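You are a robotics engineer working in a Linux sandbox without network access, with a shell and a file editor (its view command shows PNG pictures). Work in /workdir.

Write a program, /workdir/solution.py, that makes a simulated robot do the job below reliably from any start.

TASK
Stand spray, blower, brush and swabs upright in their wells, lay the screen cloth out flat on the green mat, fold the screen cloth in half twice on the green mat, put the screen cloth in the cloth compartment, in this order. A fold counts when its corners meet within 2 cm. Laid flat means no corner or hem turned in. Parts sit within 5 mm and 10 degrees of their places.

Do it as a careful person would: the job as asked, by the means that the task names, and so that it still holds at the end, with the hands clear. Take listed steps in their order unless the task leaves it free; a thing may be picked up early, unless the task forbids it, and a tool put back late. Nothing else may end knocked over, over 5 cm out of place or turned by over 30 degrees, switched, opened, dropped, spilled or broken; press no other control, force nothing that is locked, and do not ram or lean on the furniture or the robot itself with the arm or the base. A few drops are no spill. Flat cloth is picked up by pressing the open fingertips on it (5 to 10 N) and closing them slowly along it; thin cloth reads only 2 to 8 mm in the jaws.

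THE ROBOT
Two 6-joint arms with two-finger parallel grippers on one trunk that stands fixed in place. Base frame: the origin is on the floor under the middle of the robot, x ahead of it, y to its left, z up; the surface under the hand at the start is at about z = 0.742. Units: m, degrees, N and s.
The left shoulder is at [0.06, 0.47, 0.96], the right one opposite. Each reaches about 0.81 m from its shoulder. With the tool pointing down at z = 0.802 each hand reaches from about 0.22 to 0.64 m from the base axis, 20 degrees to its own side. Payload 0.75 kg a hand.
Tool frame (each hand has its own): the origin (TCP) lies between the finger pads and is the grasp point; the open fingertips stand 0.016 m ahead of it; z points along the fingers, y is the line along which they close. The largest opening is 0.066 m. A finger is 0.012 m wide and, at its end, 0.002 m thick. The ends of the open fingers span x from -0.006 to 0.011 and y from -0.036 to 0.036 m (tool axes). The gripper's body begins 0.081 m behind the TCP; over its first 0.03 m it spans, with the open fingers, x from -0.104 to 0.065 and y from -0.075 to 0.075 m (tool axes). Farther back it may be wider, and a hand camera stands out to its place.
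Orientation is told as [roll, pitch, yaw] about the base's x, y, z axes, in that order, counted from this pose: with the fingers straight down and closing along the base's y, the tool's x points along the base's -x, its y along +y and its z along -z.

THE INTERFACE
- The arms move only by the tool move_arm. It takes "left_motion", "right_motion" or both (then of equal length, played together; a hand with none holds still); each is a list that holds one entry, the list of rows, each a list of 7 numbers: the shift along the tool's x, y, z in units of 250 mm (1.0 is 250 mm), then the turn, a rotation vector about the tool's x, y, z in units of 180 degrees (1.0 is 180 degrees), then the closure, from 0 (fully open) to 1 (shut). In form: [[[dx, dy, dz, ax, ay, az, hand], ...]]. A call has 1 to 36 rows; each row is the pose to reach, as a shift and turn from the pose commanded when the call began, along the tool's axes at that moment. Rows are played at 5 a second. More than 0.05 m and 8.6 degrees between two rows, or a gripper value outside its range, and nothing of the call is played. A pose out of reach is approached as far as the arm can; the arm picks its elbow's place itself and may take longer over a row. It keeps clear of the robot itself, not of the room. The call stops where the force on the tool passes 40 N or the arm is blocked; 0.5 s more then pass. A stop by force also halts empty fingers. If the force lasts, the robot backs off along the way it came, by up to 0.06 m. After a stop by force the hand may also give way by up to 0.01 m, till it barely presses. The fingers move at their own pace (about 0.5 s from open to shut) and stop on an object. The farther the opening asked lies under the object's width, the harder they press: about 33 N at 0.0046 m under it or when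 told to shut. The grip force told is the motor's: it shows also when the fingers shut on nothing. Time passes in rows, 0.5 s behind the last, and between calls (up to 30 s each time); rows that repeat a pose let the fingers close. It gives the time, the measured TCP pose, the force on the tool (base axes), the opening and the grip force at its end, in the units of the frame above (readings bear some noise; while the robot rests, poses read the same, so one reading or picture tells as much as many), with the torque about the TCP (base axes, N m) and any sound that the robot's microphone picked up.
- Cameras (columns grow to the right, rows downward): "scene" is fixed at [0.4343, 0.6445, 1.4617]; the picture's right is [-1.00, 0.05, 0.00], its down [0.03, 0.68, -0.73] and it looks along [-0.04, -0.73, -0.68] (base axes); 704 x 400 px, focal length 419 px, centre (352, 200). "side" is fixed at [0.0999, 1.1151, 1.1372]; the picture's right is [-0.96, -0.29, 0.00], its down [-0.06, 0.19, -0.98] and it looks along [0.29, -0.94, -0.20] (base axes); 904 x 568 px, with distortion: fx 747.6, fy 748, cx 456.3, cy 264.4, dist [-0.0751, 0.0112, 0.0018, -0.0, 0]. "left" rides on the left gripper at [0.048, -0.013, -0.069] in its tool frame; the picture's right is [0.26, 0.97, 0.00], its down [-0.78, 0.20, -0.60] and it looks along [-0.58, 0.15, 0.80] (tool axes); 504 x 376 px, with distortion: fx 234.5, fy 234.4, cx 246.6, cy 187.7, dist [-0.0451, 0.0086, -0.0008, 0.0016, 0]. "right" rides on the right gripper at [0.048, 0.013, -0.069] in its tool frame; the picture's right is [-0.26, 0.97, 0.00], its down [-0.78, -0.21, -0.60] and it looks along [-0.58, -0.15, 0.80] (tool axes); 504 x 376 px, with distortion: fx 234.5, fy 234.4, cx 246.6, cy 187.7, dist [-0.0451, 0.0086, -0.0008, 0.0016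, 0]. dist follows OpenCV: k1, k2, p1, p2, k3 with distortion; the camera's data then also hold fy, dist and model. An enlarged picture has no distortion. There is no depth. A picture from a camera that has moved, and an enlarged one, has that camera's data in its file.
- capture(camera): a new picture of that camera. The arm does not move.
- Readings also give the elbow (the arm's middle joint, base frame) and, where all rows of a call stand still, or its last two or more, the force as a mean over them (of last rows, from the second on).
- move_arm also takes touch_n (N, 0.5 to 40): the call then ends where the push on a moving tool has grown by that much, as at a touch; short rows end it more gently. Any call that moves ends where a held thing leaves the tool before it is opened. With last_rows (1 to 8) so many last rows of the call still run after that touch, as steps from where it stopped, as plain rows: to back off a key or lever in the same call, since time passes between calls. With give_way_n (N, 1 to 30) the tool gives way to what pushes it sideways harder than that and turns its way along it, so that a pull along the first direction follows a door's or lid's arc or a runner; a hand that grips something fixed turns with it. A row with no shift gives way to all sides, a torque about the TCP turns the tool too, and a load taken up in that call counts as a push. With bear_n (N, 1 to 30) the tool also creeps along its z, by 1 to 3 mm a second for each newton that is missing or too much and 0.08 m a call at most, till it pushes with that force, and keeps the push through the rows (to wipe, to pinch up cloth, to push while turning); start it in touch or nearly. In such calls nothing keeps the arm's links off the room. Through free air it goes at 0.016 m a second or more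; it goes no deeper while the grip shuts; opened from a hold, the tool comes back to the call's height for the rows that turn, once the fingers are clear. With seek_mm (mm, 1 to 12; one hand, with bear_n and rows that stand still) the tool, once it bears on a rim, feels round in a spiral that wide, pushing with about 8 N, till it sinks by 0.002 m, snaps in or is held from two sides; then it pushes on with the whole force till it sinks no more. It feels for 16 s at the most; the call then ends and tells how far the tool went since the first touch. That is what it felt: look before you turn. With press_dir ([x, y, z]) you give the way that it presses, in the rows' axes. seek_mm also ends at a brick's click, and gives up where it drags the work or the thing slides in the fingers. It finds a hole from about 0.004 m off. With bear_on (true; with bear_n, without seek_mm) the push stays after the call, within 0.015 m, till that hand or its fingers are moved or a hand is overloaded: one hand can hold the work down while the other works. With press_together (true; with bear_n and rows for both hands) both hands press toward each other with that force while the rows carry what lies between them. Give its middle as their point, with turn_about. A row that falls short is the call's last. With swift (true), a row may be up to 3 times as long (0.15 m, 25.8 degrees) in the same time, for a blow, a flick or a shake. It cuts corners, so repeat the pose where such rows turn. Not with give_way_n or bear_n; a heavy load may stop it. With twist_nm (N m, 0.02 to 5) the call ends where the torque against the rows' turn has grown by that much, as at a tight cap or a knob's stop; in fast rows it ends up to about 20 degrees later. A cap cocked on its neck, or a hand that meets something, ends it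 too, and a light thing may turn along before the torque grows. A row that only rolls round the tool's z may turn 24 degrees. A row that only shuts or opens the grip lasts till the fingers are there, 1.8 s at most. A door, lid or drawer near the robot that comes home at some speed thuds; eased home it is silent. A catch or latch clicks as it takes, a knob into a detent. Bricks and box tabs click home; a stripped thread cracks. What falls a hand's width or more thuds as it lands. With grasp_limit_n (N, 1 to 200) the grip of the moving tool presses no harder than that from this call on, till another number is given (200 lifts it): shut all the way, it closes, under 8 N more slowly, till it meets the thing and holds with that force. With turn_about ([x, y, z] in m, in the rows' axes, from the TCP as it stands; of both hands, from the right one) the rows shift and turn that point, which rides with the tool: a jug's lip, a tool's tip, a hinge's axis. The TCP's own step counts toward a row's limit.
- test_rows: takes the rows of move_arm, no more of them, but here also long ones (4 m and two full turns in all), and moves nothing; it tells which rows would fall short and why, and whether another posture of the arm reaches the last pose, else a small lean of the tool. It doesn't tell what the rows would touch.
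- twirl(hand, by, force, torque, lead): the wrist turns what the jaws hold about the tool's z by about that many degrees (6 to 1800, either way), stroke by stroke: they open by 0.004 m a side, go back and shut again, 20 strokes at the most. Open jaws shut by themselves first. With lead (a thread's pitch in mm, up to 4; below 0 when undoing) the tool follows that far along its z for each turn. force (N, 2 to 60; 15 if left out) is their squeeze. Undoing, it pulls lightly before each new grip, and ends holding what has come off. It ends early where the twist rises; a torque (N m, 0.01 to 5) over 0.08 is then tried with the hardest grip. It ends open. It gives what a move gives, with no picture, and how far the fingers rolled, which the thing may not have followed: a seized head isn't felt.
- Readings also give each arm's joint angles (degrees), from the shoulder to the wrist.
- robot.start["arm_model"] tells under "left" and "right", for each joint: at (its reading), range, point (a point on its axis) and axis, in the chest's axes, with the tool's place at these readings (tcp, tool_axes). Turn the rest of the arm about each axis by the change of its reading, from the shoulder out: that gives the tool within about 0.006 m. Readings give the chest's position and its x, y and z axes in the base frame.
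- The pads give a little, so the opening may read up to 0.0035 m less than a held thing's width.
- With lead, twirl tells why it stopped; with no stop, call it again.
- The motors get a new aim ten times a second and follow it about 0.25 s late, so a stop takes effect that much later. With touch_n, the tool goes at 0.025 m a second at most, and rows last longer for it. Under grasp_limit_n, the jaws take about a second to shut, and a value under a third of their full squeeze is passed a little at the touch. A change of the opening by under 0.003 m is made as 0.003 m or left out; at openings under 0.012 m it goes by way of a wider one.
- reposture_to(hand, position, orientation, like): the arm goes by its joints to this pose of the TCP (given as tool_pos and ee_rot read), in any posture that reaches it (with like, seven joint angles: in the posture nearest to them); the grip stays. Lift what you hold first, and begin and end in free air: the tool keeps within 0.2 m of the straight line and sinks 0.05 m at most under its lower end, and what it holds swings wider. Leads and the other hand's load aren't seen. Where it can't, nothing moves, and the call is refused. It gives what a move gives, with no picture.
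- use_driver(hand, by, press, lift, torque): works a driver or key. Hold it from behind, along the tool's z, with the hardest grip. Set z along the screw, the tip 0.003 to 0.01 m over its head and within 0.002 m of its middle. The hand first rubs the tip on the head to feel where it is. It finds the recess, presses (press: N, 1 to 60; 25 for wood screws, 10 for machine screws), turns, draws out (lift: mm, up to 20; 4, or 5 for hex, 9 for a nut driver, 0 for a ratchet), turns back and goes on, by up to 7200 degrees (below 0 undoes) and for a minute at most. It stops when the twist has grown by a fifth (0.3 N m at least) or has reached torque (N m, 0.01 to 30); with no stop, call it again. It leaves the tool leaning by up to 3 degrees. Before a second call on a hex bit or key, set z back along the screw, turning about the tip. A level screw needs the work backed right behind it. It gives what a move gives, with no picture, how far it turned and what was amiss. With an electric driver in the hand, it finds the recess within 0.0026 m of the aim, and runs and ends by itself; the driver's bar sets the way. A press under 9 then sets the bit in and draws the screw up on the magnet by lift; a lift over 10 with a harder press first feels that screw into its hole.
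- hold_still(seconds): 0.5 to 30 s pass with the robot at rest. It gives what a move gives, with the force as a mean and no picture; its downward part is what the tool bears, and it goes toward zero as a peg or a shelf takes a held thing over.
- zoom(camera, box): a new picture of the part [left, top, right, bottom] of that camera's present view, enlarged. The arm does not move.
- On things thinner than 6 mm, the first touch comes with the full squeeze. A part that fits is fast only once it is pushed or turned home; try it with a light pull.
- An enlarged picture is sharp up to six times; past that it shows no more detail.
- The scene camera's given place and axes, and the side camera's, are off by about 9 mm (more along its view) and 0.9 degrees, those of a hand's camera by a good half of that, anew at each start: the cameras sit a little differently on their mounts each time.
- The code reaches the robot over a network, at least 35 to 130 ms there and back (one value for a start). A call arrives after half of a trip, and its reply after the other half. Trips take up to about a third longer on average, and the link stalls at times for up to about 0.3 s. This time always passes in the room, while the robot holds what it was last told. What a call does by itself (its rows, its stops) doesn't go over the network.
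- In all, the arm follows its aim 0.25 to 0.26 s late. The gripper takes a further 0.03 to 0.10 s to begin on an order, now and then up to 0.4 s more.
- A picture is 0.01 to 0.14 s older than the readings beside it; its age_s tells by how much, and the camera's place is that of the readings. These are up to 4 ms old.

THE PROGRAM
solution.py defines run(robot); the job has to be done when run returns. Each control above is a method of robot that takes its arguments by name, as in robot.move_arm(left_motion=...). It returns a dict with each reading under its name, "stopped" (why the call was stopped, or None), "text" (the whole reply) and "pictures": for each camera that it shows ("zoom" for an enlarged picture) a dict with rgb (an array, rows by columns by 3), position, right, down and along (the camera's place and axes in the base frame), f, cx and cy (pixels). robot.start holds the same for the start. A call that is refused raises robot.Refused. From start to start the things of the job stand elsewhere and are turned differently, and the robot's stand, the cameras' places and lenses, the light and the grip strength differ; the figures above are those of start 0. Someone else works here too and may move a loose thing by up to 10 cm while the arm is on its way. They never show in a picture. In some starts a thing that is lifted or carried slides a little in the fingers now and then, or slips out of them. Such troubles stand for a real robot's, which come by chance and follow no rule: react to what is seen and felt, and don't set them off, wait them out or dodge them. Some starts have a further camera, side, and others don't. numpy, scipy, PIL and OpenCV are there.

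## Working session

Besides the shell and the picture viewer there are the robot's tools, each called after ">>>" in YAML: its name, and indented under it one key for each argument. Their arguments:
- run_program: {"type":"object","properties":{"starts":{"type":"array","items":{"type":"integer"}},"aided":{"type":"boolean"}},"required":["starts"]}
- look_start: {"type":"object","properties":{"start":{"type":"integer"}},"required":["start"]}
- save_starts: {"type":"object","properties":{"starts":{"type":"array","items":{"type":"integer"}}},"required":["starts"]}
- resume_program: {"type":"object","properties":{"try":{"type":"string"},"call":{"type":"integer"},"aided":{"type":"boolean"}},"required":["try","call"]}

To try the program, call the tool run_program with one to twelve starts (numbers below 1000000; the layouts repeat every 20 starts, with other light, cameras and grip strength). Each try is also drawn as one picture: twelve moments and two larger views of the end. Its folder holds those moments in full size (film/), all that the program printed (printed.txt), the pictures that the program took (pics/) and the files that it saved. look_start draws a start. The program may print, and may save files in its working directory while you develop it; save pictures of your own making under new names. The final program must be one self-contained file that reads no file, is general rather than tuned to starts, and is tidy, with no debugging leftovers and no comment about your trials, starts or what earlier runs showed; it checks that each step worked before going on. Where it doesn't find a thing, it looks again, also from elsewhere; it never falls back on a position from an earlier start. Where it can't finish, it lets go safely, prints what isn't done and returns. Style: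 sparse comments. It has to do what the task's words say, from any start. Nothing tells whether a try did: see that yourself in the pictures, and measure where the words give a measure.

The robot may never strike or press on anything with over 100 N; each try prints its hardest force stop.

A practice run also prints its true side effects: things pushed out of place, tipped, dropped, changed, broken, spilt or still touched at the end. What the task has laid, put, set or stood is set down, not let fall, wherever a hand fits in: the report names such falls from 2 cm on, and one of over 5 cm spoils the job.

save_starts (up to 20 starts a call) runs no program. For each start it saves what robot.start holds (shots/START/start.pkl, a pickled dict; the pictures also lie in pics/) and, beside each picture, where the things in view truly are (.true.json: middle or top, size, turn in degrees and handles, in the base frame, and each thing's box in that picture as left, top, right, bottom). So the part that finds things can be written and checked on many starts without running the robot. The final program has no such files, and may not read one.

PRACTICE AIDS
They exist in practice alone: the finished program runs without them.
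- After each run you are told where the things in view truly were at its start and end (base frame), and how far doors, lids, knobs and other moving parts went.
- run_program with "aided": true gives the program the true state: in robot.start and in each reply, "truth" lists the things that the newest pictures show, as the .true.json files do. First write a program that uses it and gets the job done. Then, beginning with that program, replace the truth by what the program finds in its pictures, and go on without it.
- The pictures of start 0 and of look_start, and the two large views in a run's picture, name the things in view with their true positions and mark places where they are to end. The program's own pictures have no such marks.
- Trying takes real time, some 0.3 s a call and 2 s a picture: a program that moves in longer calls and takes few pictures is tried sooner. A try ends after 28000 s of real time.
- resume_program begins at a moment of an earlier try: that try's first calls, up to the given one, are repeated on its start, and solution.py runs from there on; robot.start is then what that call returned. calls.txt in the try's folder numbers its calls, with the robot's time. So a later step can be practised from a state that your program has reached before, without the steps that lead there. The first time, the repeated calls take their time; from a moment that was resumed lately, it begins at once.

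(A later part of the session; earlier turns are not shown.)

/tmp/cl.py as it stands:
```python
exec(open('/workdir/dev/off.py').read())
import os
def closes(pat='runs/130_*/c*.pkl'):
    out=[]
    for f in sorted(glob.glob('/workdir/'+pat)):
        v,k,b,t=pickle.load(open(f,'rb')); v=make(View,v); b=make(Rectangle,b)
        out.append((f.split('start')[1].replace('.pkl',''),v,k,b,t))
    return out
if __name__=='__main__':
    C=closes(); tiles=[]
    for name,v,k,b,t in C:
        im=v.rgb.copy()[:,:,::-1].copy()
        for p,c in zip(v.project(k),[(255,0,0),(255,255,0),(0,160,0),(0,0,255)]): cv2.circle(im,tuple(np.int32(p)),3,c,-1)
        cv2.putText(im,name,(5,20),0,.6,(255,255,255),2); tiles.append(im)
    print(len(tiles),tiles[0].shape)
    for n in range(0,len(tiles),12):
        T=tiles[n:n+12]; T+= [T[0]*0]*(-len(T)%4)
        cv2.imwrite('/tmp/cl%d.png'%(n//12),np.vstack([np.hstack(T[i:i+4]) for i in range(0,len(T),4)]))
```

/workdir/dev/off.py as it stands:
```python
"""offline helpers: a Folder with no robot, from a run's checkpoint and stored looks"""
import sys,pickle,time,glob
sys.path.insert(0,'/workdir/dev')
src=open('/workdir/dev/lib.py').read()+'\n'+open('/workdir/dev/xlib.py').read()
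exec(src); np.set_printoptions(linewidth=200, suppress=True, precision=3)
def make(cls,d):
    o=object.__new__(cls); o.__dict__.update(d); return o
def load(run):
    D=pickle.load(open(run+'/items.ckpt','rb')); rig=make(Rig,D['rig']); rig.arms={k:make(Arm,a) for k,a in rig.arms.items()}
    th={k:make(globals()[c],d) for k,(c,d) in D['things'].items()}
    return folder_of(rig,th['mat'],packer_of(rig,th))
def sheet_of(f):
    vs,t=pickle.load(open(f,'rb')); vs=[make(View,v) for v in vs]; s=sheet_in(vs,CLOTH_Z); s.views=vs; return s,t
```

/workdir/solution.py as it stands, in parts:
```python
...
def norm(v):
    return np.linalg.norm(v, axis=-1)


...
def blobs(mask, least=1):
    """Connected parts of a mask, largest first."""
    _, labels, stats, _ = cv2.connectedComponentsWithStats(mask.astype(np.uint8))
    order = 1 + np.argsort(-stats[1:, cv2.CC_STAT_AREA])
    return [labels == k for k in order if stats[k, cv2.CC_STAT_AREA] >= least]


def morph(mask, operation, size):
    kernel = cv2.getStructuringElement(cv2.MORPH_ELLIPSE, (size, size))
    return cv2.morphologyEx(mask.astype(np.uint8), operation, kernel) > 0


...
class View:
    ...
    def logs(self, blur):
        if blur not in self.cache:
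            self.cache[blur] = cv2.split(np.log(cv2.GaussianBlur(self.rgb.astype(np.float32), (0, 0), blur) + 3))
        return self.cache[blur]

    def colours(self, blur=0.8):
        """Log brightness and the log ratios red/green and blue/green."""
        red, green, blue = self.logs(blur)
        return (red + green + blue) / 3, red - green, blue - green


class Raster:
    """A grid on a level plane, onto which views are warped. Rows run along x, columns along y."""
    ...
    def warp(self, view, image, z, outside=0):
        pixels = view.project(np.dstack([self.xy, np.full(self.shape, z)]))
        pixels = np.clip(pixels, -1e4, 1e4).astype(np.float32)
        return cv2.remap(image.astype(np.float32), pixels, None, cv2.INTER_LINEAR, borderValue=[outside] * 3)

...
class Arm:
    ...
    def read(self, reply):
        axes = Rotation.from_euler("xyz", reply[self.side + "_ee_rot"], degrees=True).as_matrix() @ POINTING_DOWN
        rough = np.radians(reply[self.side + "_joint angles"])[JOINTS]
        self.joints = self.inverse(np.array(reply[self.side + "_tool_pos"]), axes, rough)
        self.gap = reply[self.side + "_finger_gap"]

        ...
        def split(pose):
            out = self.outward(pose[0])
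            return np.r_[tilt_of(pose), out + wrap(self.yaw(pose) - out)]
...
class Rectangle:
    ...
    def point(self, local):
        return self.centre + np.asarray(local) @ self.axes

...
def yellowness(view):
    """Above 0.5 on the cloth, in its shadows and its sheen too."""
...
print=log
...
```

View /tmp/cl0.png

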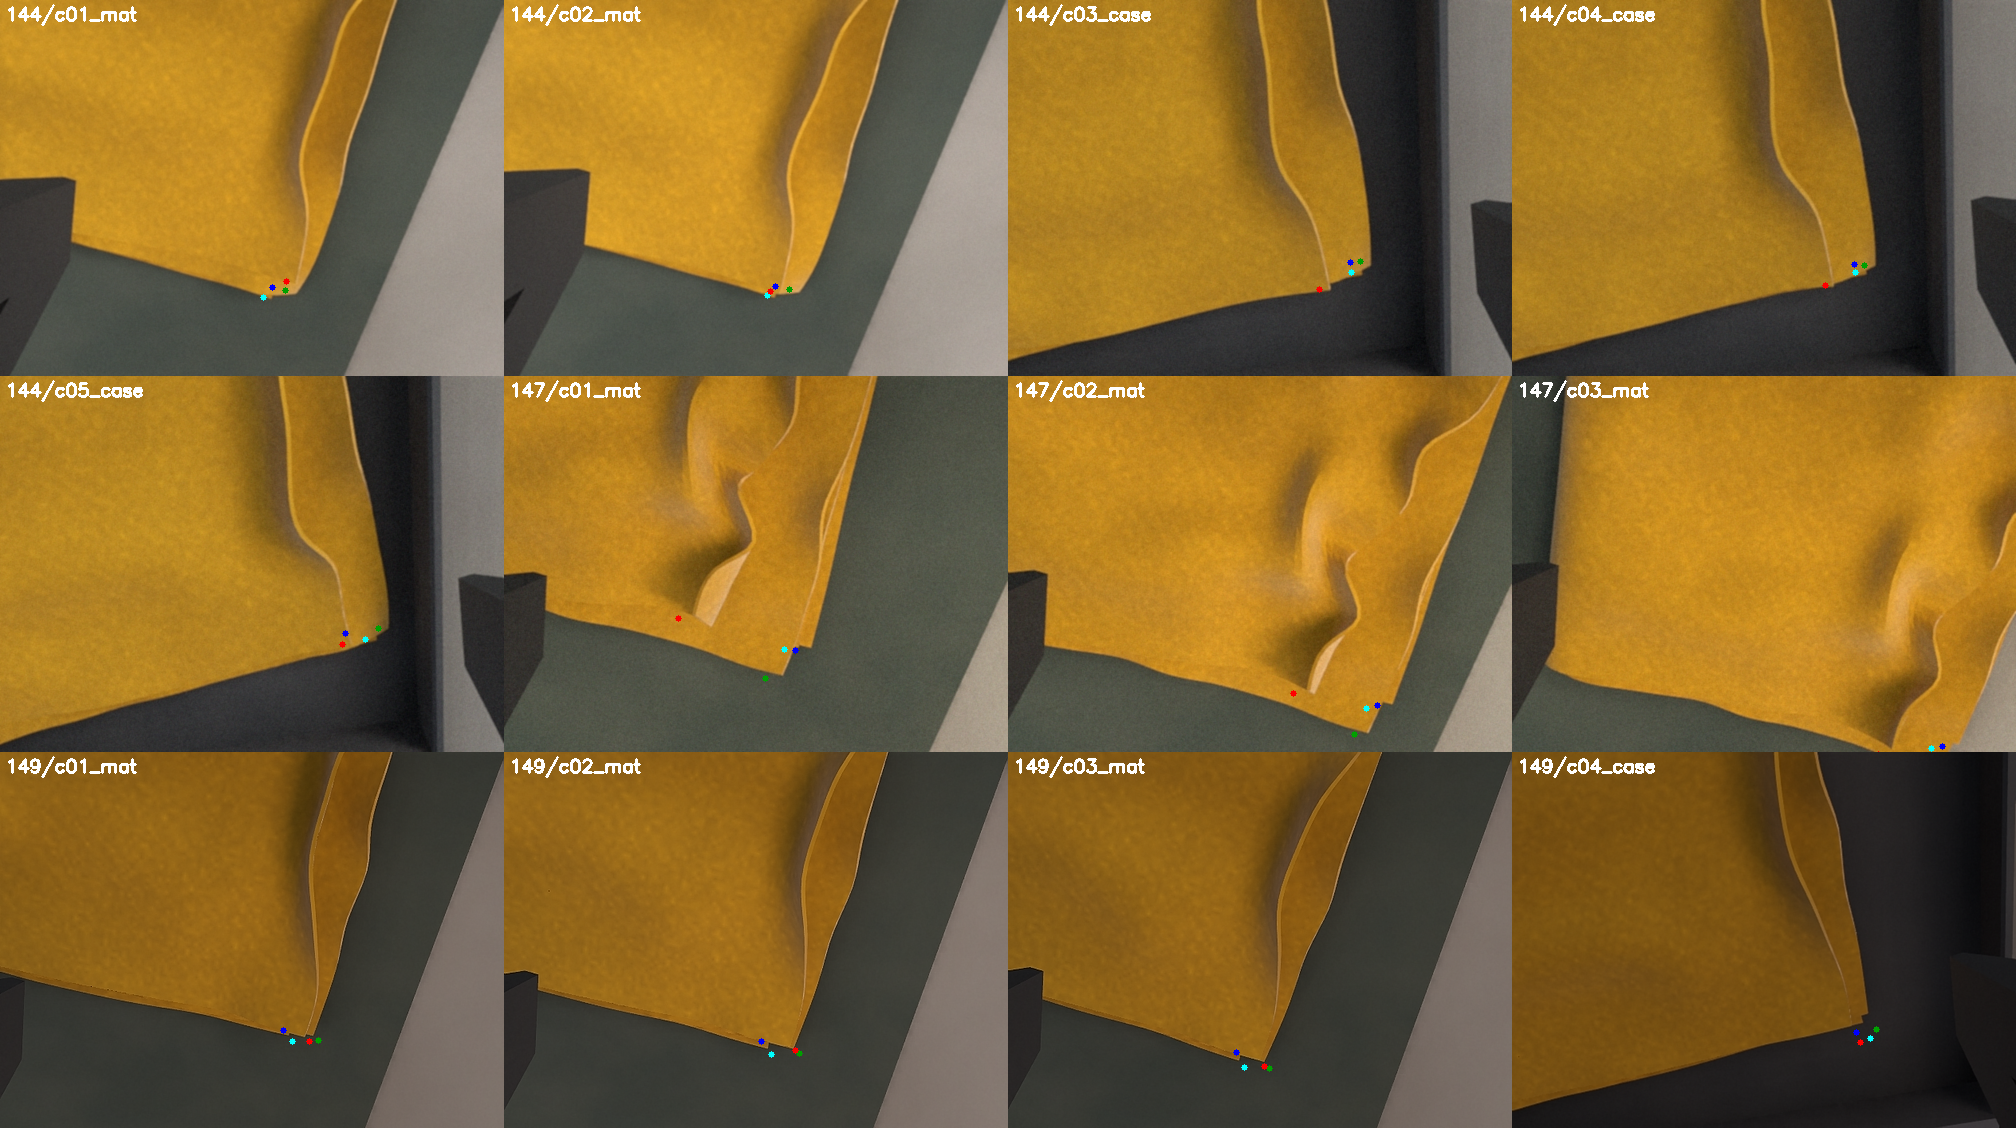

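View /tmp/cl1.png

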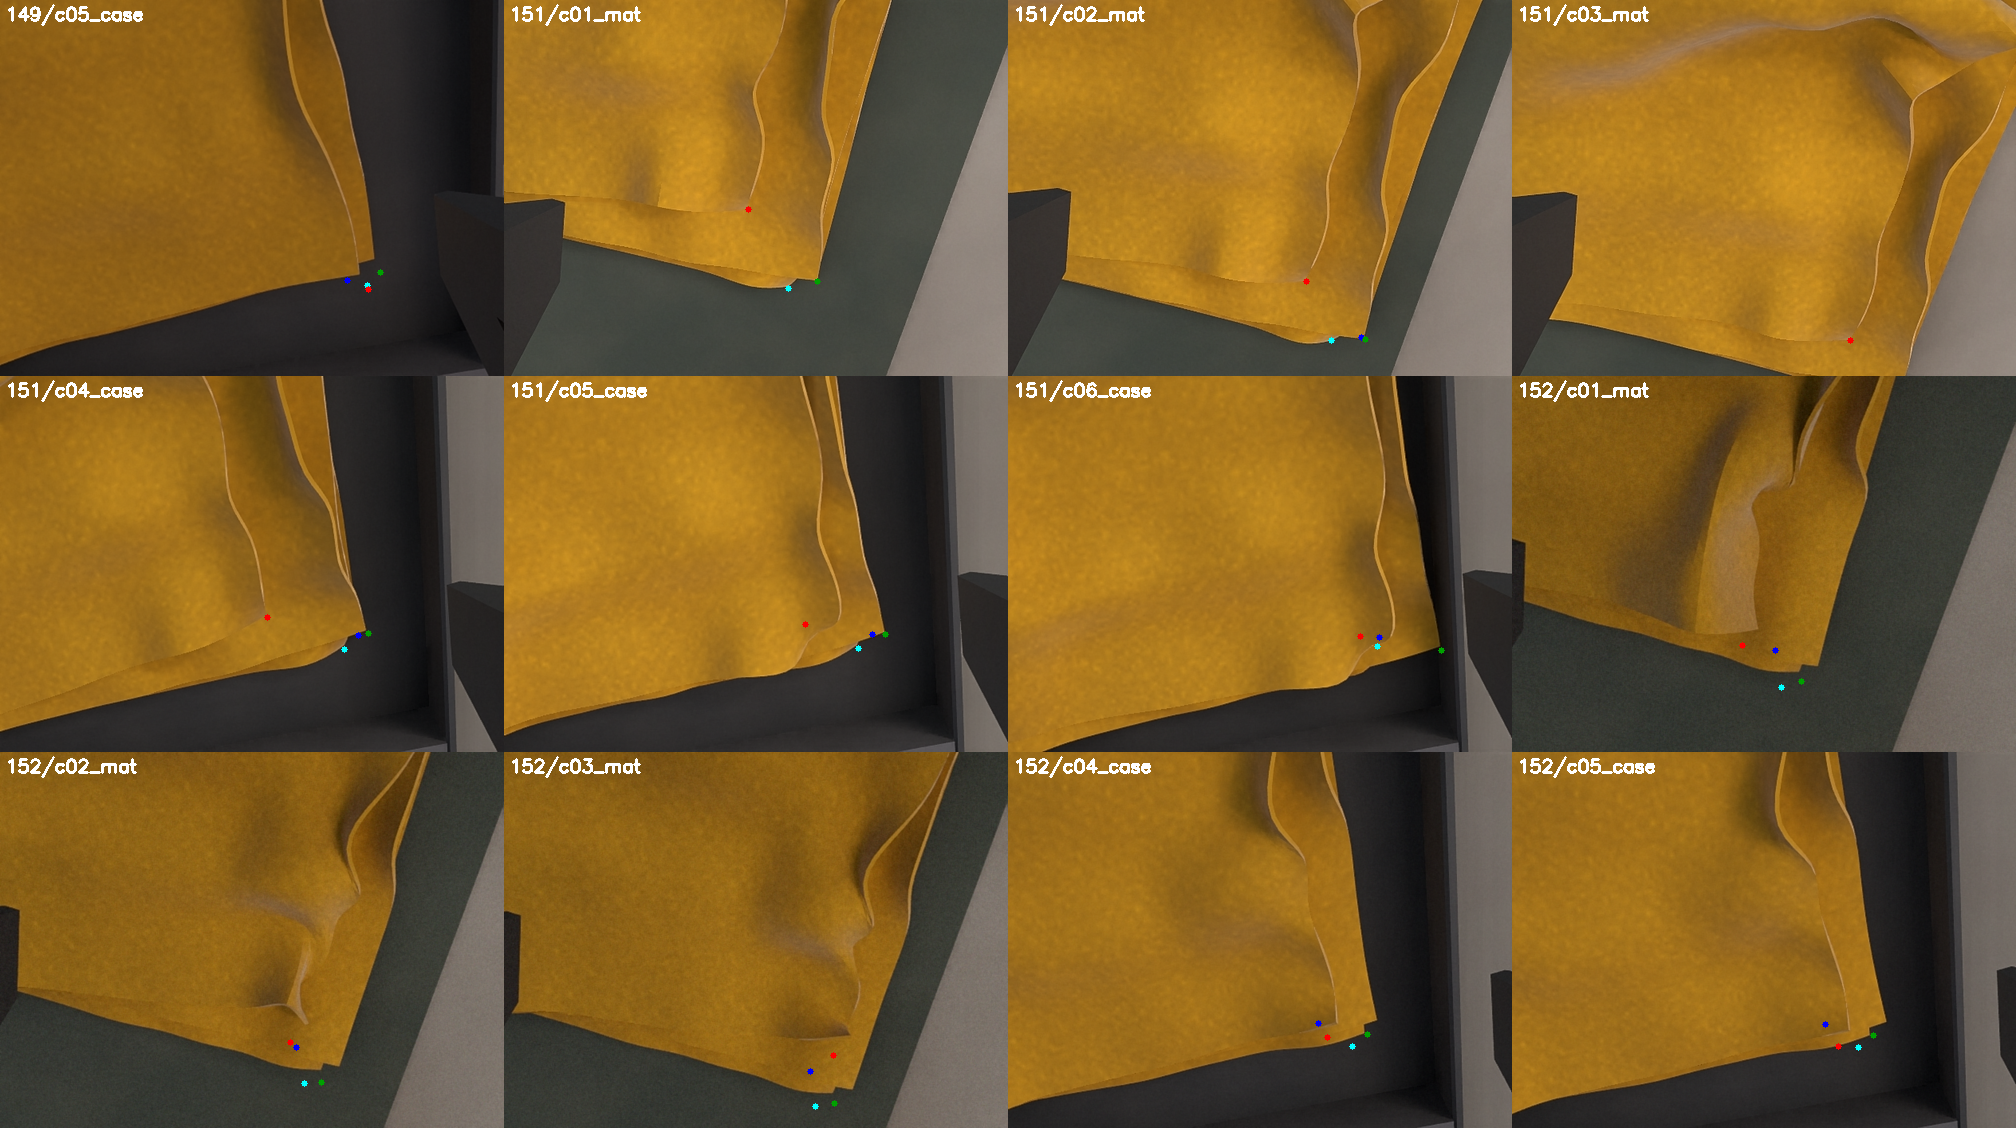

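View /tmp/cl2.png

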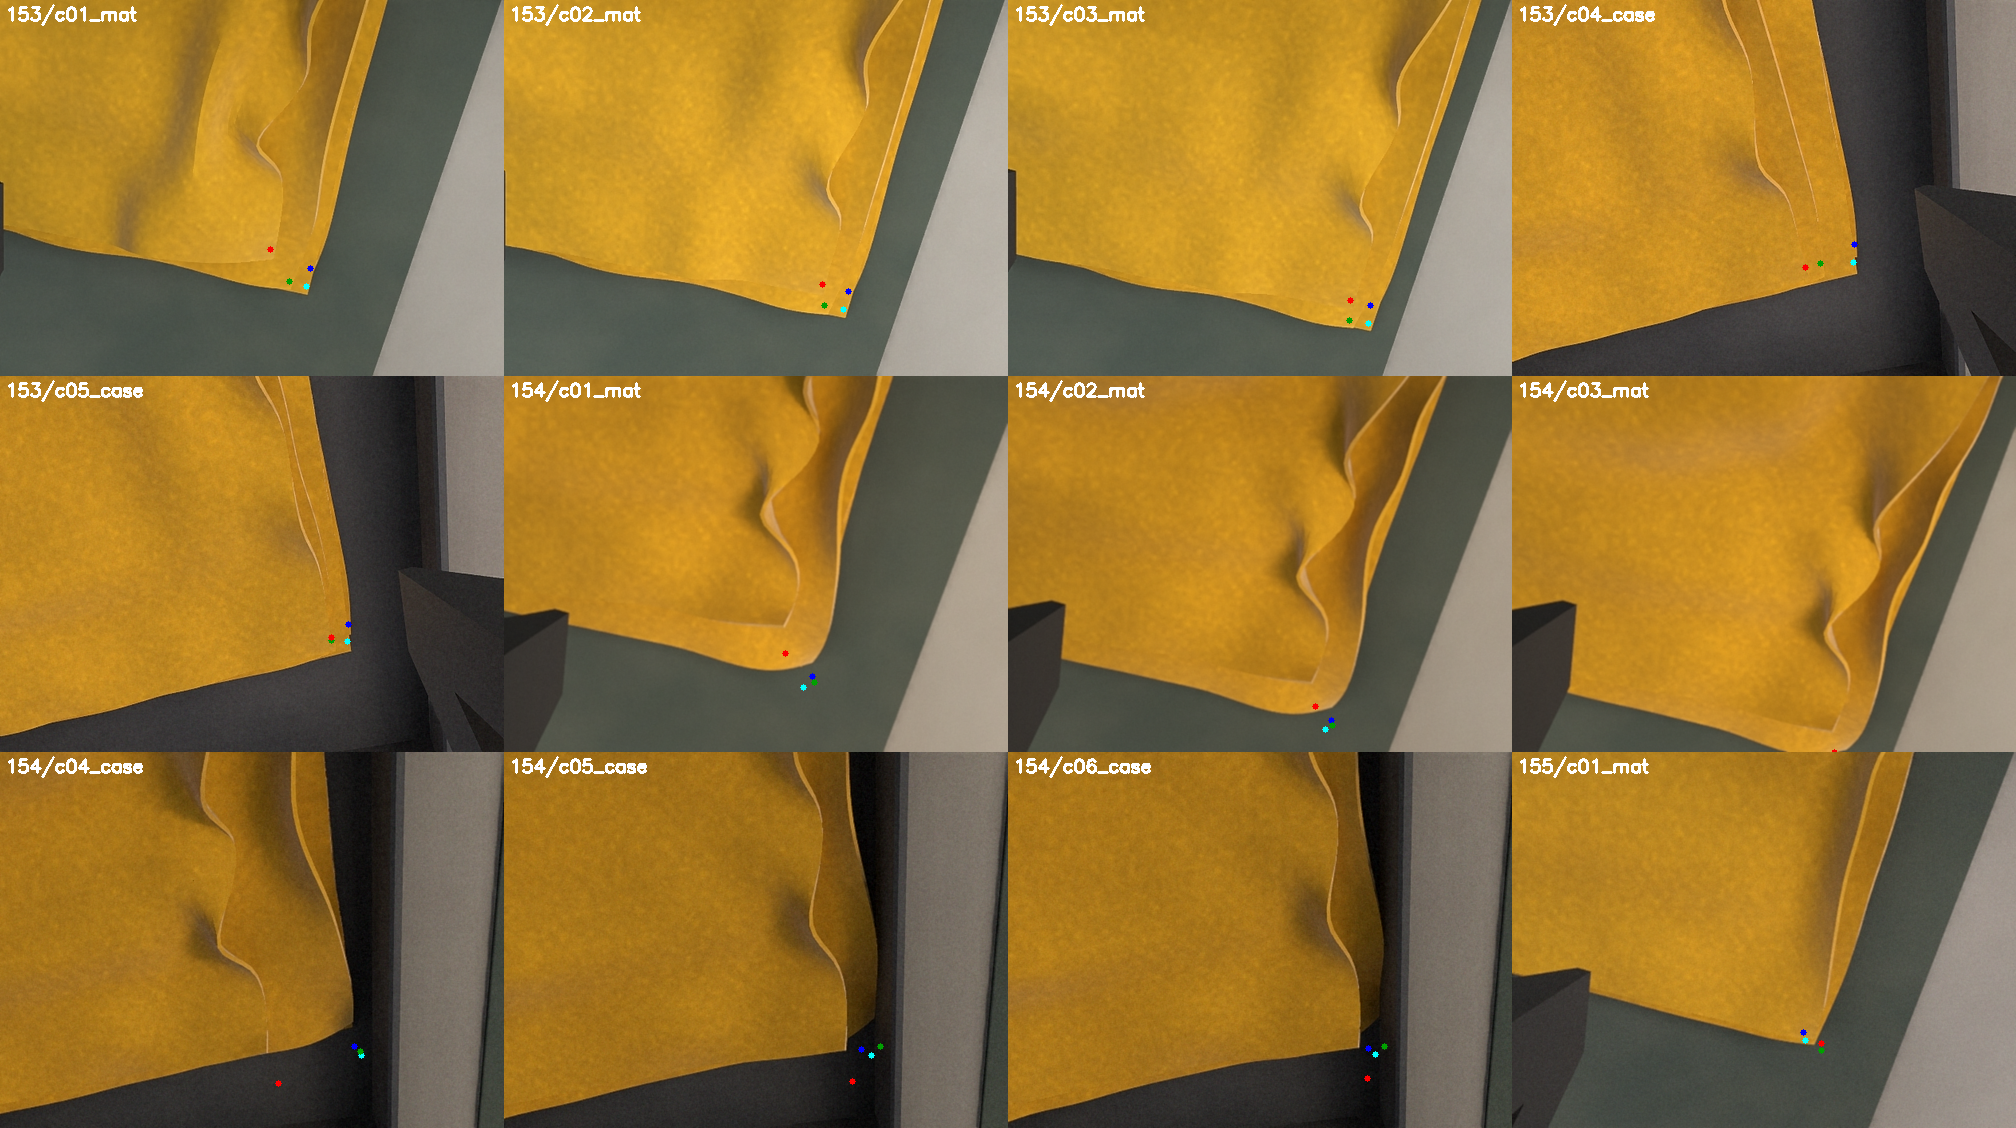

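```bash
cd /workdir; for d in runs/127_* runs/128_*; do echo "== $d"; grep -E "^scooped|_scooped|_flipped|_evened|_stowed|_look.*PACKET|^pinched" $d/log.txt | tail -9 | sed -E 's/ c [0-9]+ t [0-9.]+ w [0-9]+ \[\[.*\]\] [0-9.]+ (PACKET|STRIP)/ \1/' | grep -v "^n.*_look c" | cut -c1-130 | grep -E "PACKET|STRIP|^scooped" | grep -v "_scooped PACKET"; done 2>/dev/null | head -130; for d in runs/129_*; do tail -1 $d/calls.txt; done
```

```text
== runs/127_start110
scooped tip [401, -60, 755] len 114 [[5, 2, 9], [-3, -2, 1], [3, 2, 3], [8, 11, 6]] max 17 0.0095
== runs/128_start120
scooped 0.0031 0.026922768417558748
n61_scooped STRIP [3, 0, 2]=3 [5, -1, 4]=6 [0.066, 0.0031] 
n62_flipped PACKET max 41 [[-10, -30, 6], [3, 9, 3], [6, 9, 5], [2, 10, 6]] top 35 [0.066, 0.0224] 
n65_evened PACKET max 29 [[-2, -21, 7], [0, 7, 3], [3, 7, 5], [0, 8, 6]] top 34 [0.066, 0.0406] 
n66_look PACKET max 29 [[-2, -21, 7], [0, 7, 3], [3, 7, 5], [0, 8, 6]] top 34 [0.066, 0.0656] ('area 0.248', [0.157, 0.145])
scooped 0.0082 0.024134555130832017
n73_stowed PACKET max 10 [[-1, -7, 9], [1, 1, 5], [2, 3, 7], [-3, 2, 8]] top 19 [0.066, 0.0656] ('area 0.248', [0.153, 0.148])
== runs/128_start121
scooped 0.0032 0.025585245150485852
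n53_scooped STRIP [1, -19, 6]=19 [-25, -4, 9]=26 [0.0659, 0.0032] 
n54_flipped PACKET max 40 [[-20, 17, 10], [0, -16, 5], [9, 8, 1], [10, -10, 8]] top 30 [0.0659, 0.0224] 
n57_evened PACKET max 40 [[-21, 15, 4], [6, -6, 3], [6, 3, 1], [8, -13, 6]] top 25 [0.0659, 0.0413] 
n58_look PACKET max 40 [[-21, 15, 4], [6, -6, 3], [6, 3, 1], [8, -13, 6]] top 25 [0.0659, 0.0659] ('area 0.250', [0.154, 0.158])
scooped 0.0019 0.02392214342844258
n65_stowed PACKET max 45 [[-24, 14, 20], [-2, -24, 8], [13, 13, 3], [13, -4, 10]] top 30 [0.0659, 0.0659] ('area 0.251', [0.153, 0
== runs/128_start122
scooped 0.0044 0.025627335497643816
n47_scooped STRIP [4, 4, 6]=8 [8, 7, 22]=24 [0.066, 0.0044] 
n48_flipped PACKET max 21 [[-3, 8, 11], [-1, -11, 1], [3, -6, 2], [0, 9, 1]] top 20 [0.066, 0.0219] 
n49_look PACKET max 21 [[-3, 8, 11], [-1, -11, 1], [3, -6, 2], [0, 9, 1]] top 20 [0.066, 0.066] ('area 0.253', [0.156, 0.148])
scooped 0.0051 0.02541665606484283
n56_stowed PACKET max 16 [[1, -2, 14], [-1, -4, 3], [2, -2, 5], [-3, 9, 3]] top 24 [0.066, 0.066] ('area 0.252', [0.155, 0.156])
== runs/128_start123
scooped 0.0052 0.026823842284370184
n53_scooped STRIP [1, -1, 3]=3 [5, 4, 16]=17 [0.0661, 0.0052] 
n54_flipped PACKET max 17 [[-1, -6, 3], [0, 5, 15], [1, 8, 4], [1, -6, 5]] top 18 [0.0661, 0.0218] 
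n55_look PACKET max 17 [[-1, -6, 3], [0, 5, 15], [1, 8, 4], [1, -6, 5]] top 18 [0.0661, 0.0657] ('area 0.254', [0.154, 0.15])
scooped 0.0065 0.022823710403028
n62_stowed PACKET max 18 [[-2, -1, 4], [3, -5, 18], [-2, 8, 6], [0, -2, 5]] top 25 [0.0661, 0.0659] ('area 0.258', [0.156, 0.155])
== runs/128_start124
scooped 0.0024 0.02248749736060705
n67_scooped STRIP [4, -7, 8]=11 [14, -2, 15]=20 [0.066, 0.0024] 
n68_flipped PACKET max 24 [[-1, 8, 9], [-12, -10, 11], [4, 4, 1], [8, -2, 8]] top 30 [0.066, 0.0216] 
n71_evened PACKET max 18 [[-1, 3, 4], [-6, 5, 11], [0, -2, 1], [6, -7, 5]] top 28 [0.066, 0.0408] 
n72_look PACKET max 18 [[-1, 3, 4], [-6, 5, 11], [0, -2, 1], [6, -7, 5]] top 28 [0.066, 0.0658] ('area 0.235', [0.153, 0.144])
scooped 0.0076 0.02277993432163547
n79_stowed PACKET max 12 [[-1, 5, 7], [-4, -7, 10], [0, 2, 3], [4, 0, 7]] top 21 [0.066, 0.066] ('area 0.249', [0.15, 0.15])
== runs/128_start125
== runs/128_start126
scooped 0.0025 0.026550835882201897
n53_scooped STRIP [7, -4, 0]=8 [19, -3, 4]=19 [0.0657, 0.0025] 
n54_flipped PACKET max 27 [[2, 4, 1], [9, 1, 1], [3, 3, 15], [-13, -7, 16]] top 42 [0.0657, 0.022] 
n57_evened PACKET max 23 [[-2, -2, 1], [6, -3, 1], [2, 3, 6], [-6, 2, 21]] top 21 [0.0657, 0.041] 
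n58_look PACKET max 23 [[-2, -2, 1], [6, -3, 1], [2, 3, 6], [-6, 2, 21]] top 21 [0.0657, 0.0659] ('area 0.234', [0.155, 0.14])
scooped 0.01 0.024811918646794936
n65_stowed PACKET max 20 [[-1, 1, 3], [4, 2, 4], [2, 2, 9], [-5, -4, 22]] top 22 [0.0657, 0.0657] ('area 0.249', [0.152, 0.15])
== runs/128_start127
scooped 0.0041 0.025352527217209785
n50_scooped STRIP [5, 0, 2]=5 [4, 0, 4]=5 [0.0659, 0.0041] 
n51_flipped PACKET max 15 [[1, 2, 9], [-7, -4, 14], [1, 1, 1], [6, 1, 5]] top 21 [0.0659, 0.0216] 
n54_evened PACKET max 9 [[-1, 2, 6], [-1, 0, 10], [-2, 0, 1], [3, -1, 4]] top 18 [0.0659, 0.0405] 
n55_look PACKET max 9 [[-1, 2, 6], [-1, 0, 10], [-2, 0, 1], [3, -1, 4]] top 18 [0.0659, 0.0659] ('area 0.240', [0.153, 0.143])
scooped 0.0078 0.024286549462559114
n62_stowed PACKET max 11 [[1, 4, 10], [-3, -7, 11], [-1, 1, 4], [3, 3, 7]] top 22 [0.0659, 0.0656] ('area 0.247', [0.151, 0.148])
== runs/128_start128
scooped 0.0027 0.02297162077819617
n50_scooped STRIP [5, 3, 4]=7 [5, -13, 2]=14 [0.066, 0.0027] 
n51_flipped PACKET max 27 [[10, -3, 6], [0, 10, 4], [-17, 0, 8], [6, -6, 1]] top 21 [0.066, 0.0224] 
n54_evened PACKET max 26 [[5, -9, 5], [-2, 6, 3], [-3, 14, 1], [1, -12, 1]] top 32 [0.066, 0.0406] 
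n55_look PACKET max 26 [[5, -9, 5], [-2, 6, 3], [-3, 14, 1], [1, -12, 1]] top 32 [0.066, 0.0657] ('area 0.247', [0.154, 0.151])
scooped 0.0105 0.02350217691464579
n62_stowed PACKET max 20 [[4, -6, 6], [-2, 8, 3], [-4, 10, 4], [1, -10, 3]] top 26 [0.066, 0.0657] ('area 0.257', [0.155, 0.153])
== runs/128_start129
scooped 0.0051 0.02392314401793318
n73_scooped STRIP [-11, -12, 6]=17 [15, 6, 32]=35 [0.066, 0.0051] 
n74_flipped PACKET max 31 [[5, 15, 6], [-7, -15, 5], [6, -3, 4], [-4, 2, 25]] top 25 [0.066, 0.0218] 
n75_look PACKET max 31 [[5, 15, 6], [-7, -15, 5], [6, -3, 4], [-4, 2, 25]] top 25 [0.066, 0.066] ('area 0.251', [0.153, 0.147])
scooped 0.0088 0.02361994403668227
n82_stowed PACKET max 29 [[3, 15, 10], [-8, -13, 7], [5, 1, 7], [1, -4, 25]] top 26 [0.066, 0.066] ('area 0.255', [0.154, 0.156])
== runs/128_start130
scooped 0.0065 0.026068640753300468
n66_scooped STRIP [3, 2, 2]=4 [9, 4, 4]=10 [0.066, 0.0065] 
n67_flipped PACKET max 17 [[-5, 4, 15], [1, -8, 4], [3, -6, 6], [0, 8, 7]] top 21 [0.066, 0.022] 
n68_look PACKET max 17 [[-5, 4, 15], [1, -8, 4], [3, -6, 6], [0, 8, 7]] top 21 [0.066, 0.066] ('area 0.251', [0.156, 0.148])
scooped 0.0077 0.02305342690577557
n75_stowed PACKET max 14 [[-2, 1, 15], [2, -5, 6], [3, -3, 8], [-3, 8, 9]] top 23 [0.066, 0.066] ('area 0.255', [0.154, 0.153])
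== runs/128_start131
scooped 0.0043 0.026523811056824078
n53_scooped STRIP [-4, -2, 1]=4 [-1, -6, 11]=12 [0.0659, 0.0043] 
n54_flipped PACKET max 25 [[3, 16, 6], [2, -9, 3], [0, -7, 1], [-4, 0, 15]] top 25 [0.0659, 0.022] 
n55_look PACKET max 25 [[3, 16, 6], [2, -9, 3], [0, -7, 1], [-4, 0, 15]] top 25 [0.0659, 0.0659] ('area 0.261', [0.154, 0.156])
scooped 0.0032 0.023840804597651352
n62_stowed PACKET max 18 [[1, 13, 11], [1, -5, 6], [-1, -4, 3], [-1, -3, 12]] top 27 [0.0659, 0.0659] ('area 0.257', [0.153, 0.159
513 944.5 s move_arm
604 1094.6 s move_arm
415 754.3 s move_arm
533 972.1 s move_arm
449 784.1 s move_arm
434 777.6 s move_arm
426 783.7 s move_arm
428 776.7 s move_arm
418 770.6 s move_arm
426 769.3 s move_arm
445 798.8 s move_arm
568 1012.2 s move_arm
```

```bash
cd /workdir && grep -h "^OVERSHOOT" runs/128_start120/solution.py runs/129_start132/solution.py runs/130_start144/solution.py; grep -n "class Rectangle" -A32 src/*.py | cut -d- -f3- | head -45; cat > /tmp/det.py <<'E'
exec(open('/tmp/cl.py').read().split("if __name__")[0])
def maps(view,box,z=0.750):
    corner=box.point(box.size/2)
    grid=Raster(corner-(0.075,0.07),corner+(0.025,0.04),0.0005)
    cloth=morph(grid.warp(view,yellowness(view),z)>0.5,cv2.MORPH_CLOSE,7)
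    r,g,b=view.logs(0.7)
    out=[]
    for im in ((r+g+b)/3,(r+g)/2,b):
        w=grid.warp(view,im,z)
        out.append(-gaussian_filter(w,(1.5,1.0),order=(0,2)))
    return grid,cloth,out,grid.warp(view,view.rgb,z)
if __name__=='__main__':
    C=closes(); tiles=[]
    for name,v,k,b,t in C:
        grid,cloth,out,rgb=maps(v,b)
        ims=[np.uint8(rgb[:200,:220,::-1])]+[cv2.cvtColor(np.uint8((o*cloth*s).clip(0,255))[:200,:220],cv2.COLOR_GRAY2BGR) for o,s in zip(out[:2],(4000,6000))]
        im=np.hstack(ims).copy(); cv2.putText(im,name,(2,12),0,.45,(255,255,255),1); tiles.append(im)
    for n in range(2):
        T=tiles[n*21:n*21+21]; T+=[T[0]*0]*(-len(T)%3)
        cv2.imwrite('/tmp/d%d.png'%n,np.vstack([np.hstack(T[i:i+3]) for i in range(0,len(T),3)]))
E
python3 /tmp/det.py
```

```text
OVERSHOOT = (0.009, 0.02)
OVERSHOOT = (0.006, 0.017)
src/c_calibration.py:17:class Rectangle:
    def __init__(self, centre, yaw, size):
        self.centre, self.yaw, self.size = np.array(centre, float), float(yaw), np.array(size, float)
        self.axes = np.array([towards(yaw), towards(yaw + 90)])

    @classmethod
    def around(cls, points):
        centre, size, yaw = cv2.minAreaRect(np.float32(points) * 1000)
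        swap = round((yaw - wrap(yaw, 90)) / 90) % 2
        return cls(np.array(centre) / 1000, wrap(yaw, 90), np.array(size[::-1] if swap else size) / 1000)

    def point(self, local):
        return self.centre + np.asarray(local) @ self.axes

    def local(self, xy):
        return (np.asarray(xy)[..., :2] - self.centre) @ self.axes.T

    def corners(self, z=None):
        xy = self.point(np.array([[-1, -1], [1, -1], [1, 1], [-1, 1]]) * self.size / 2)
        return xy if z is None else np.c_[xy, np.full(4, z)]


def greenness(view):
    _, red, blue = view.colours(1.0)
    return np.where(abs(red - blue) < 0.5, -(red + blue) / 2, 0.0)


def rough_mat(view):
    grid = Raster((0.15, -0.7), (0.9, 0.5), 0.004)
    green = gaussian_filter(grid.warp(view, greenness(view).clip(-0.05, 0.3), MAT_Z), 1.0)
    wide = cv2.blur(green, (55, 55))
    middle = grid.xy[np.unravel_index(wide.argmax(), grid.shape)]
    distance = abs(grid.xy - middle).max(2)
```

View /tmp/d1.png

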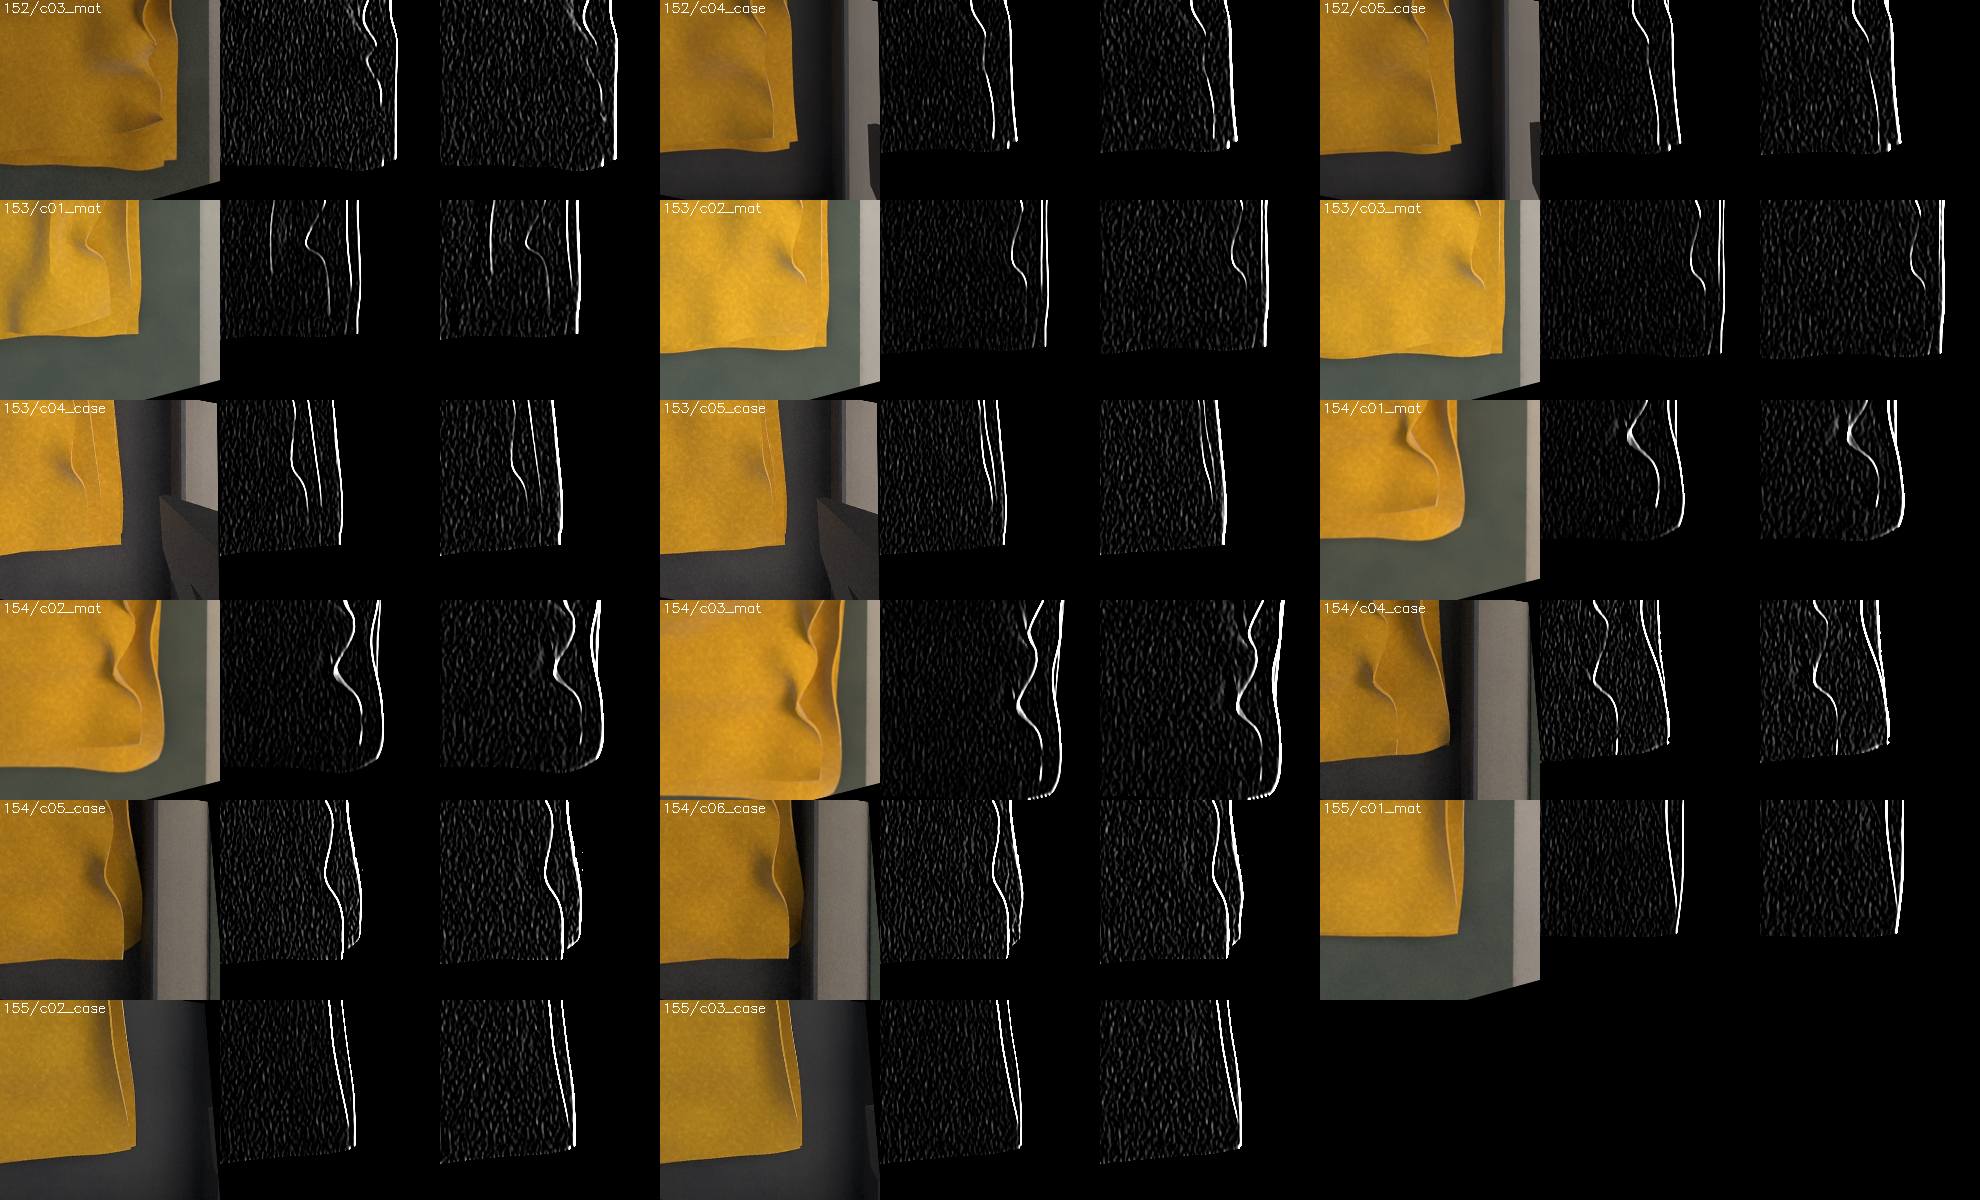

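```bash
cd /workdir && grep -n "OVERSHOOT\|length = " runs/128_start120/solution.py | head; cat > /tmp/det2.py <<'E'
exec(open('/tmp/cl.py').read().split("if __name__")[0])
def hem_gap(view,corner,z=0.750,dbg=None,lo=3.0,hi=6.0):
    grid=Raster(corner-(0.075,0.07),corner+(0.025,0.04),0.0005)
    cloth=morph(grid.warp(view,yellowness(view),z)>0.5,cv2.MORPH_CLOSE,9)
    cloth=blobs(cloth)[0]
    inner=cv2.distanceTransform(np.uint8(cloth),cv2.DIST_L2,3)>5
    ridge=-gaussian_filter(grid.warp(view,view.colours(0.7)[0],z),(1.5,1.0),order=(0,2))
    pale=-gaussian_filter(grid.warp(view,view.colours(0.7)[2],z),(1.5,1.0),order=(0,2))
    noise=1.48*np.median(abs(ridge[inner]))
    xy=grid.xy[cloth]; tip=xy[xy.sum(1).argmax()]
    near=xy[norm(xy-tip)<0.02].max(0)
    lines=[]
    for line in blobs(inner&(ridge>lo*noise),12):
        p=grid.xy[line]
        if np.ptp(p[:,0])>0.008 and ridge[line].max()>hi*noise:
            lines.append((near-p[p[:,0]>p[:,0].max()-0.002].mean(0),near-p[p[:,0]<p[:,0].min()+0.002].mean(0),pale[line].sum()/ridge[line].sum(),line))
    if dbg is not None: dbg.update(grid=grid,lines=lines,near=near,noise=noise)
    return lines
if __name__=='__main__':
    C=closes(); tiles=[]
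    for name,v,k,b,t in C:
        d={}; L=hem_gap(v,b.point(b.size/2),dbg=d)
        print(name,'true',((k[:,:2].max(0)-k[3,:2])*1000).round().astype(int),'noise %.4f'%d['noise'],[(tuple((e*1000).round().astype(int).tolist()),tuple((s*1000).round().astype(int).tolist()),round(float(p),1)) for e,s,p,_ in L])
E
python3 /tmp/det2.py
```

```text
240:        self.hand_length = norm(self.home[0] - self.pivots[4])
1179:        length = np.r_[0, np.cumsum(norm(np.diff(rough, axis=0)))]
1893:        length = drop[parts[0]].max() + 0.005 if parts else 0.2
1928:            length = self.hanging(side)
2179:        length = norm(end - start) - 2 * inset - uneven * LAG
2476:    inset = (tip - start) @ way; length = norm(end - start) - 2 * inset - SHORT
144/c01_mat true [12  2] noise 0.0053 [((10, 4), (72, 16), 0.5)]
144/c02_mat true [6 7] noise 0.0051 [((5, 9), (72, 17), 0.5)]
144/c03_case true [ 0 14] noise 0.0068 [((4, 14), (75, 24), 0.4)]
144/c04_case true [ 1 13] noise 0.0073 [((4, 14), (74, 24), 0.4)]
144/c05_case true [ 3 12] noise 0.0068 [((4, 12), (72, 24), 0.5)]
147/c01_mat true [21 39] noise 0.0086 [((11, 34), (62, 33), 1.0), ((15, 5), (72, 7), 1.5), ((62, 51), (72, 53), -1.8)]
147/c02_mat true [19 34] noise 0.0077 [((10, 28), (63, 30), 1.0), ((54, 44), (80, 47), -0.3), ((44, 4), (65, 5), 1.2), ((78, 20), (85, 20), 1.4), ((29, 3), (39, 3), 2.4)]
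147/c03_mat true [15 30] noise 0.0073 [((5, 6), (59, 8), 0.3), ((50, 25), (77, 26), 0.5)]
149/c01_mat true [9 4] noise 0.0057 [((5, 4), (64, 17), 0.5)]
149/c02_mat true [9 2] noise 0.0053 [((13, 3), (70, 11), 0.5)]
149/c03_mat true [8 2] noise 0.0057 [((14, 4), (78, 6), 0.4)]
149/c04_case true [4 6] noise 0.0056 [((4, 5), (72, 17), 0.7)]
149/c05_case true [4 5] noise 0.0052 [((6, 5), (72, 18), 0.9)]
151/c01_mat true [26 28] noise 0.0056 [((25, 3), (69, 13), 0.5), ((26, 28), (69, 31), 1.2), ((47, 3), (59, 4), 2.1)]
151/c02_mat true [23 25] noise 0.0056 [((29, 24), (87, 25), 1.4), ((31, 3), (87, 11), 0.1)]
151/c03_mat true [22 23] noise 0.0055 [((20, 22), (96, 26), 1.3), ((40, 3), (96, 2), 0.3), ((81, -1), (96, -3), 3.9)]
151/c04_case true [19 30] noise 0.0054 [((20, 30), (73, 34), 1.4), ((29, 6), (73, 15), 0.2)]
151/c05_case true [15 24] noise 0.0051 [((13, 14), (74, 14), 1.0)]
151/c06_case true [ 9 24] noise 0.0051 [((9, 15), (78, 14), 0.9)]
152/c01_mat true [14 22] noise 0.0093 [((15, 24), (58, 32), 1.6), ((34, 44), (68, 41), -0.5), ((61, 22), (72, 22), 1.6)]
152/c02_mat true [18 14] noise 0.0087 [((17, 15), (44, 21), 1.6), ((63, 10), (76, 17), 0.9), ((41, 15), (57, 14), 1.7)]
152/c03_mat true [28  7] noise 0.0087 [((63, 10), (84, 14), 0.5), ((33, 8), (45, 9), 1.9), ((48, 12), (57, 14), 1.8)]
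152/c04_case true [11 13] noise 0.0055 [((7, 12), (54, 16), 1.6), ((57, 16), (75, 23), 0.6)]
152/c05_case true [ 8 12] noise 0.0056 [((5, 12), (42, 16), 1.7), ((55, 17), (76, 24), 0.5)]
153/c01_mat true [12 15] noise 0.0056 [((24, 5), (67, 7), 1.2), ((32, 44), (67, 43), -0.2), ((12, 16), (41, 21), 1.3), ((44, 26), (55, 24), 1.5)]
153/c02_mat true [ 9 10] noise 0.0050 [((30, 4), (74, 3), 1.9), ((31, 11), (67, 14), 1.2)]
153/c03_mat true [9 9] noise 0.0049 [((32, 10), (66, 13), 1.3), ((37, 3), (58, 3), 2.2), ((70, 12), (77, 14), 1.2)]
153/c04_case true [ 3 16] noise 0.0073 [((21, 11), (73, 18), 1.8), ((19, 18), (59, 25), 1.4), ((64, 24), (73, 25), 1.7)]
153/c05_case true [4 6] noise 0.0074 [((27, 5), (74, 11), 2.1), ((22, 7), (63, 13), 1.6)]
154/c01_mat true [23 14] noise 0.0048 [((17, 14), (69, 19), 1.3), ((52, 6), (69, 8), -0.3)]
154/c02_mat true [21 11] noise 0.0050 [((29, 11), (85, 19), 1.2), ((55, 5), (81, 4), -0.1), ((14, 12), (24, 11), 1.8)]
154/c03_mat true [21 10] noise 0.0046 [((26, 10), (99, 10), 1.0), ((86, 18), (94, 19), 2.1), ((10, 11), (20, 10), 1.7), ((57, 4), (71, 3), 0.1)]
154/c04_case true [ 3 28] noise 0.0092 [((39, 6), (76, 15), 0.2), ((16, 27), (50, 35), 1.0), ((63, 31), (76, 38), 1.2)]
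154/c05_case true [ 2 12] noise 0.0093 [((7, 9), (79, 17), 0.9)]
154/c06_case true [3 9] noise 0.0090 [((8, 7), (79, 14), 0.9)]
155/c01_mat true [4 1] noise 0.0059 [((15, 3), (67, 8), 0.7)]
155/c02_case true [1 3] noise 0.0061 [((14, 4), (76, 13), 0.8)]
155/c03_case true [1 1] noise 0.0059 [((18, 3), (76, 12), 0.7)]
```

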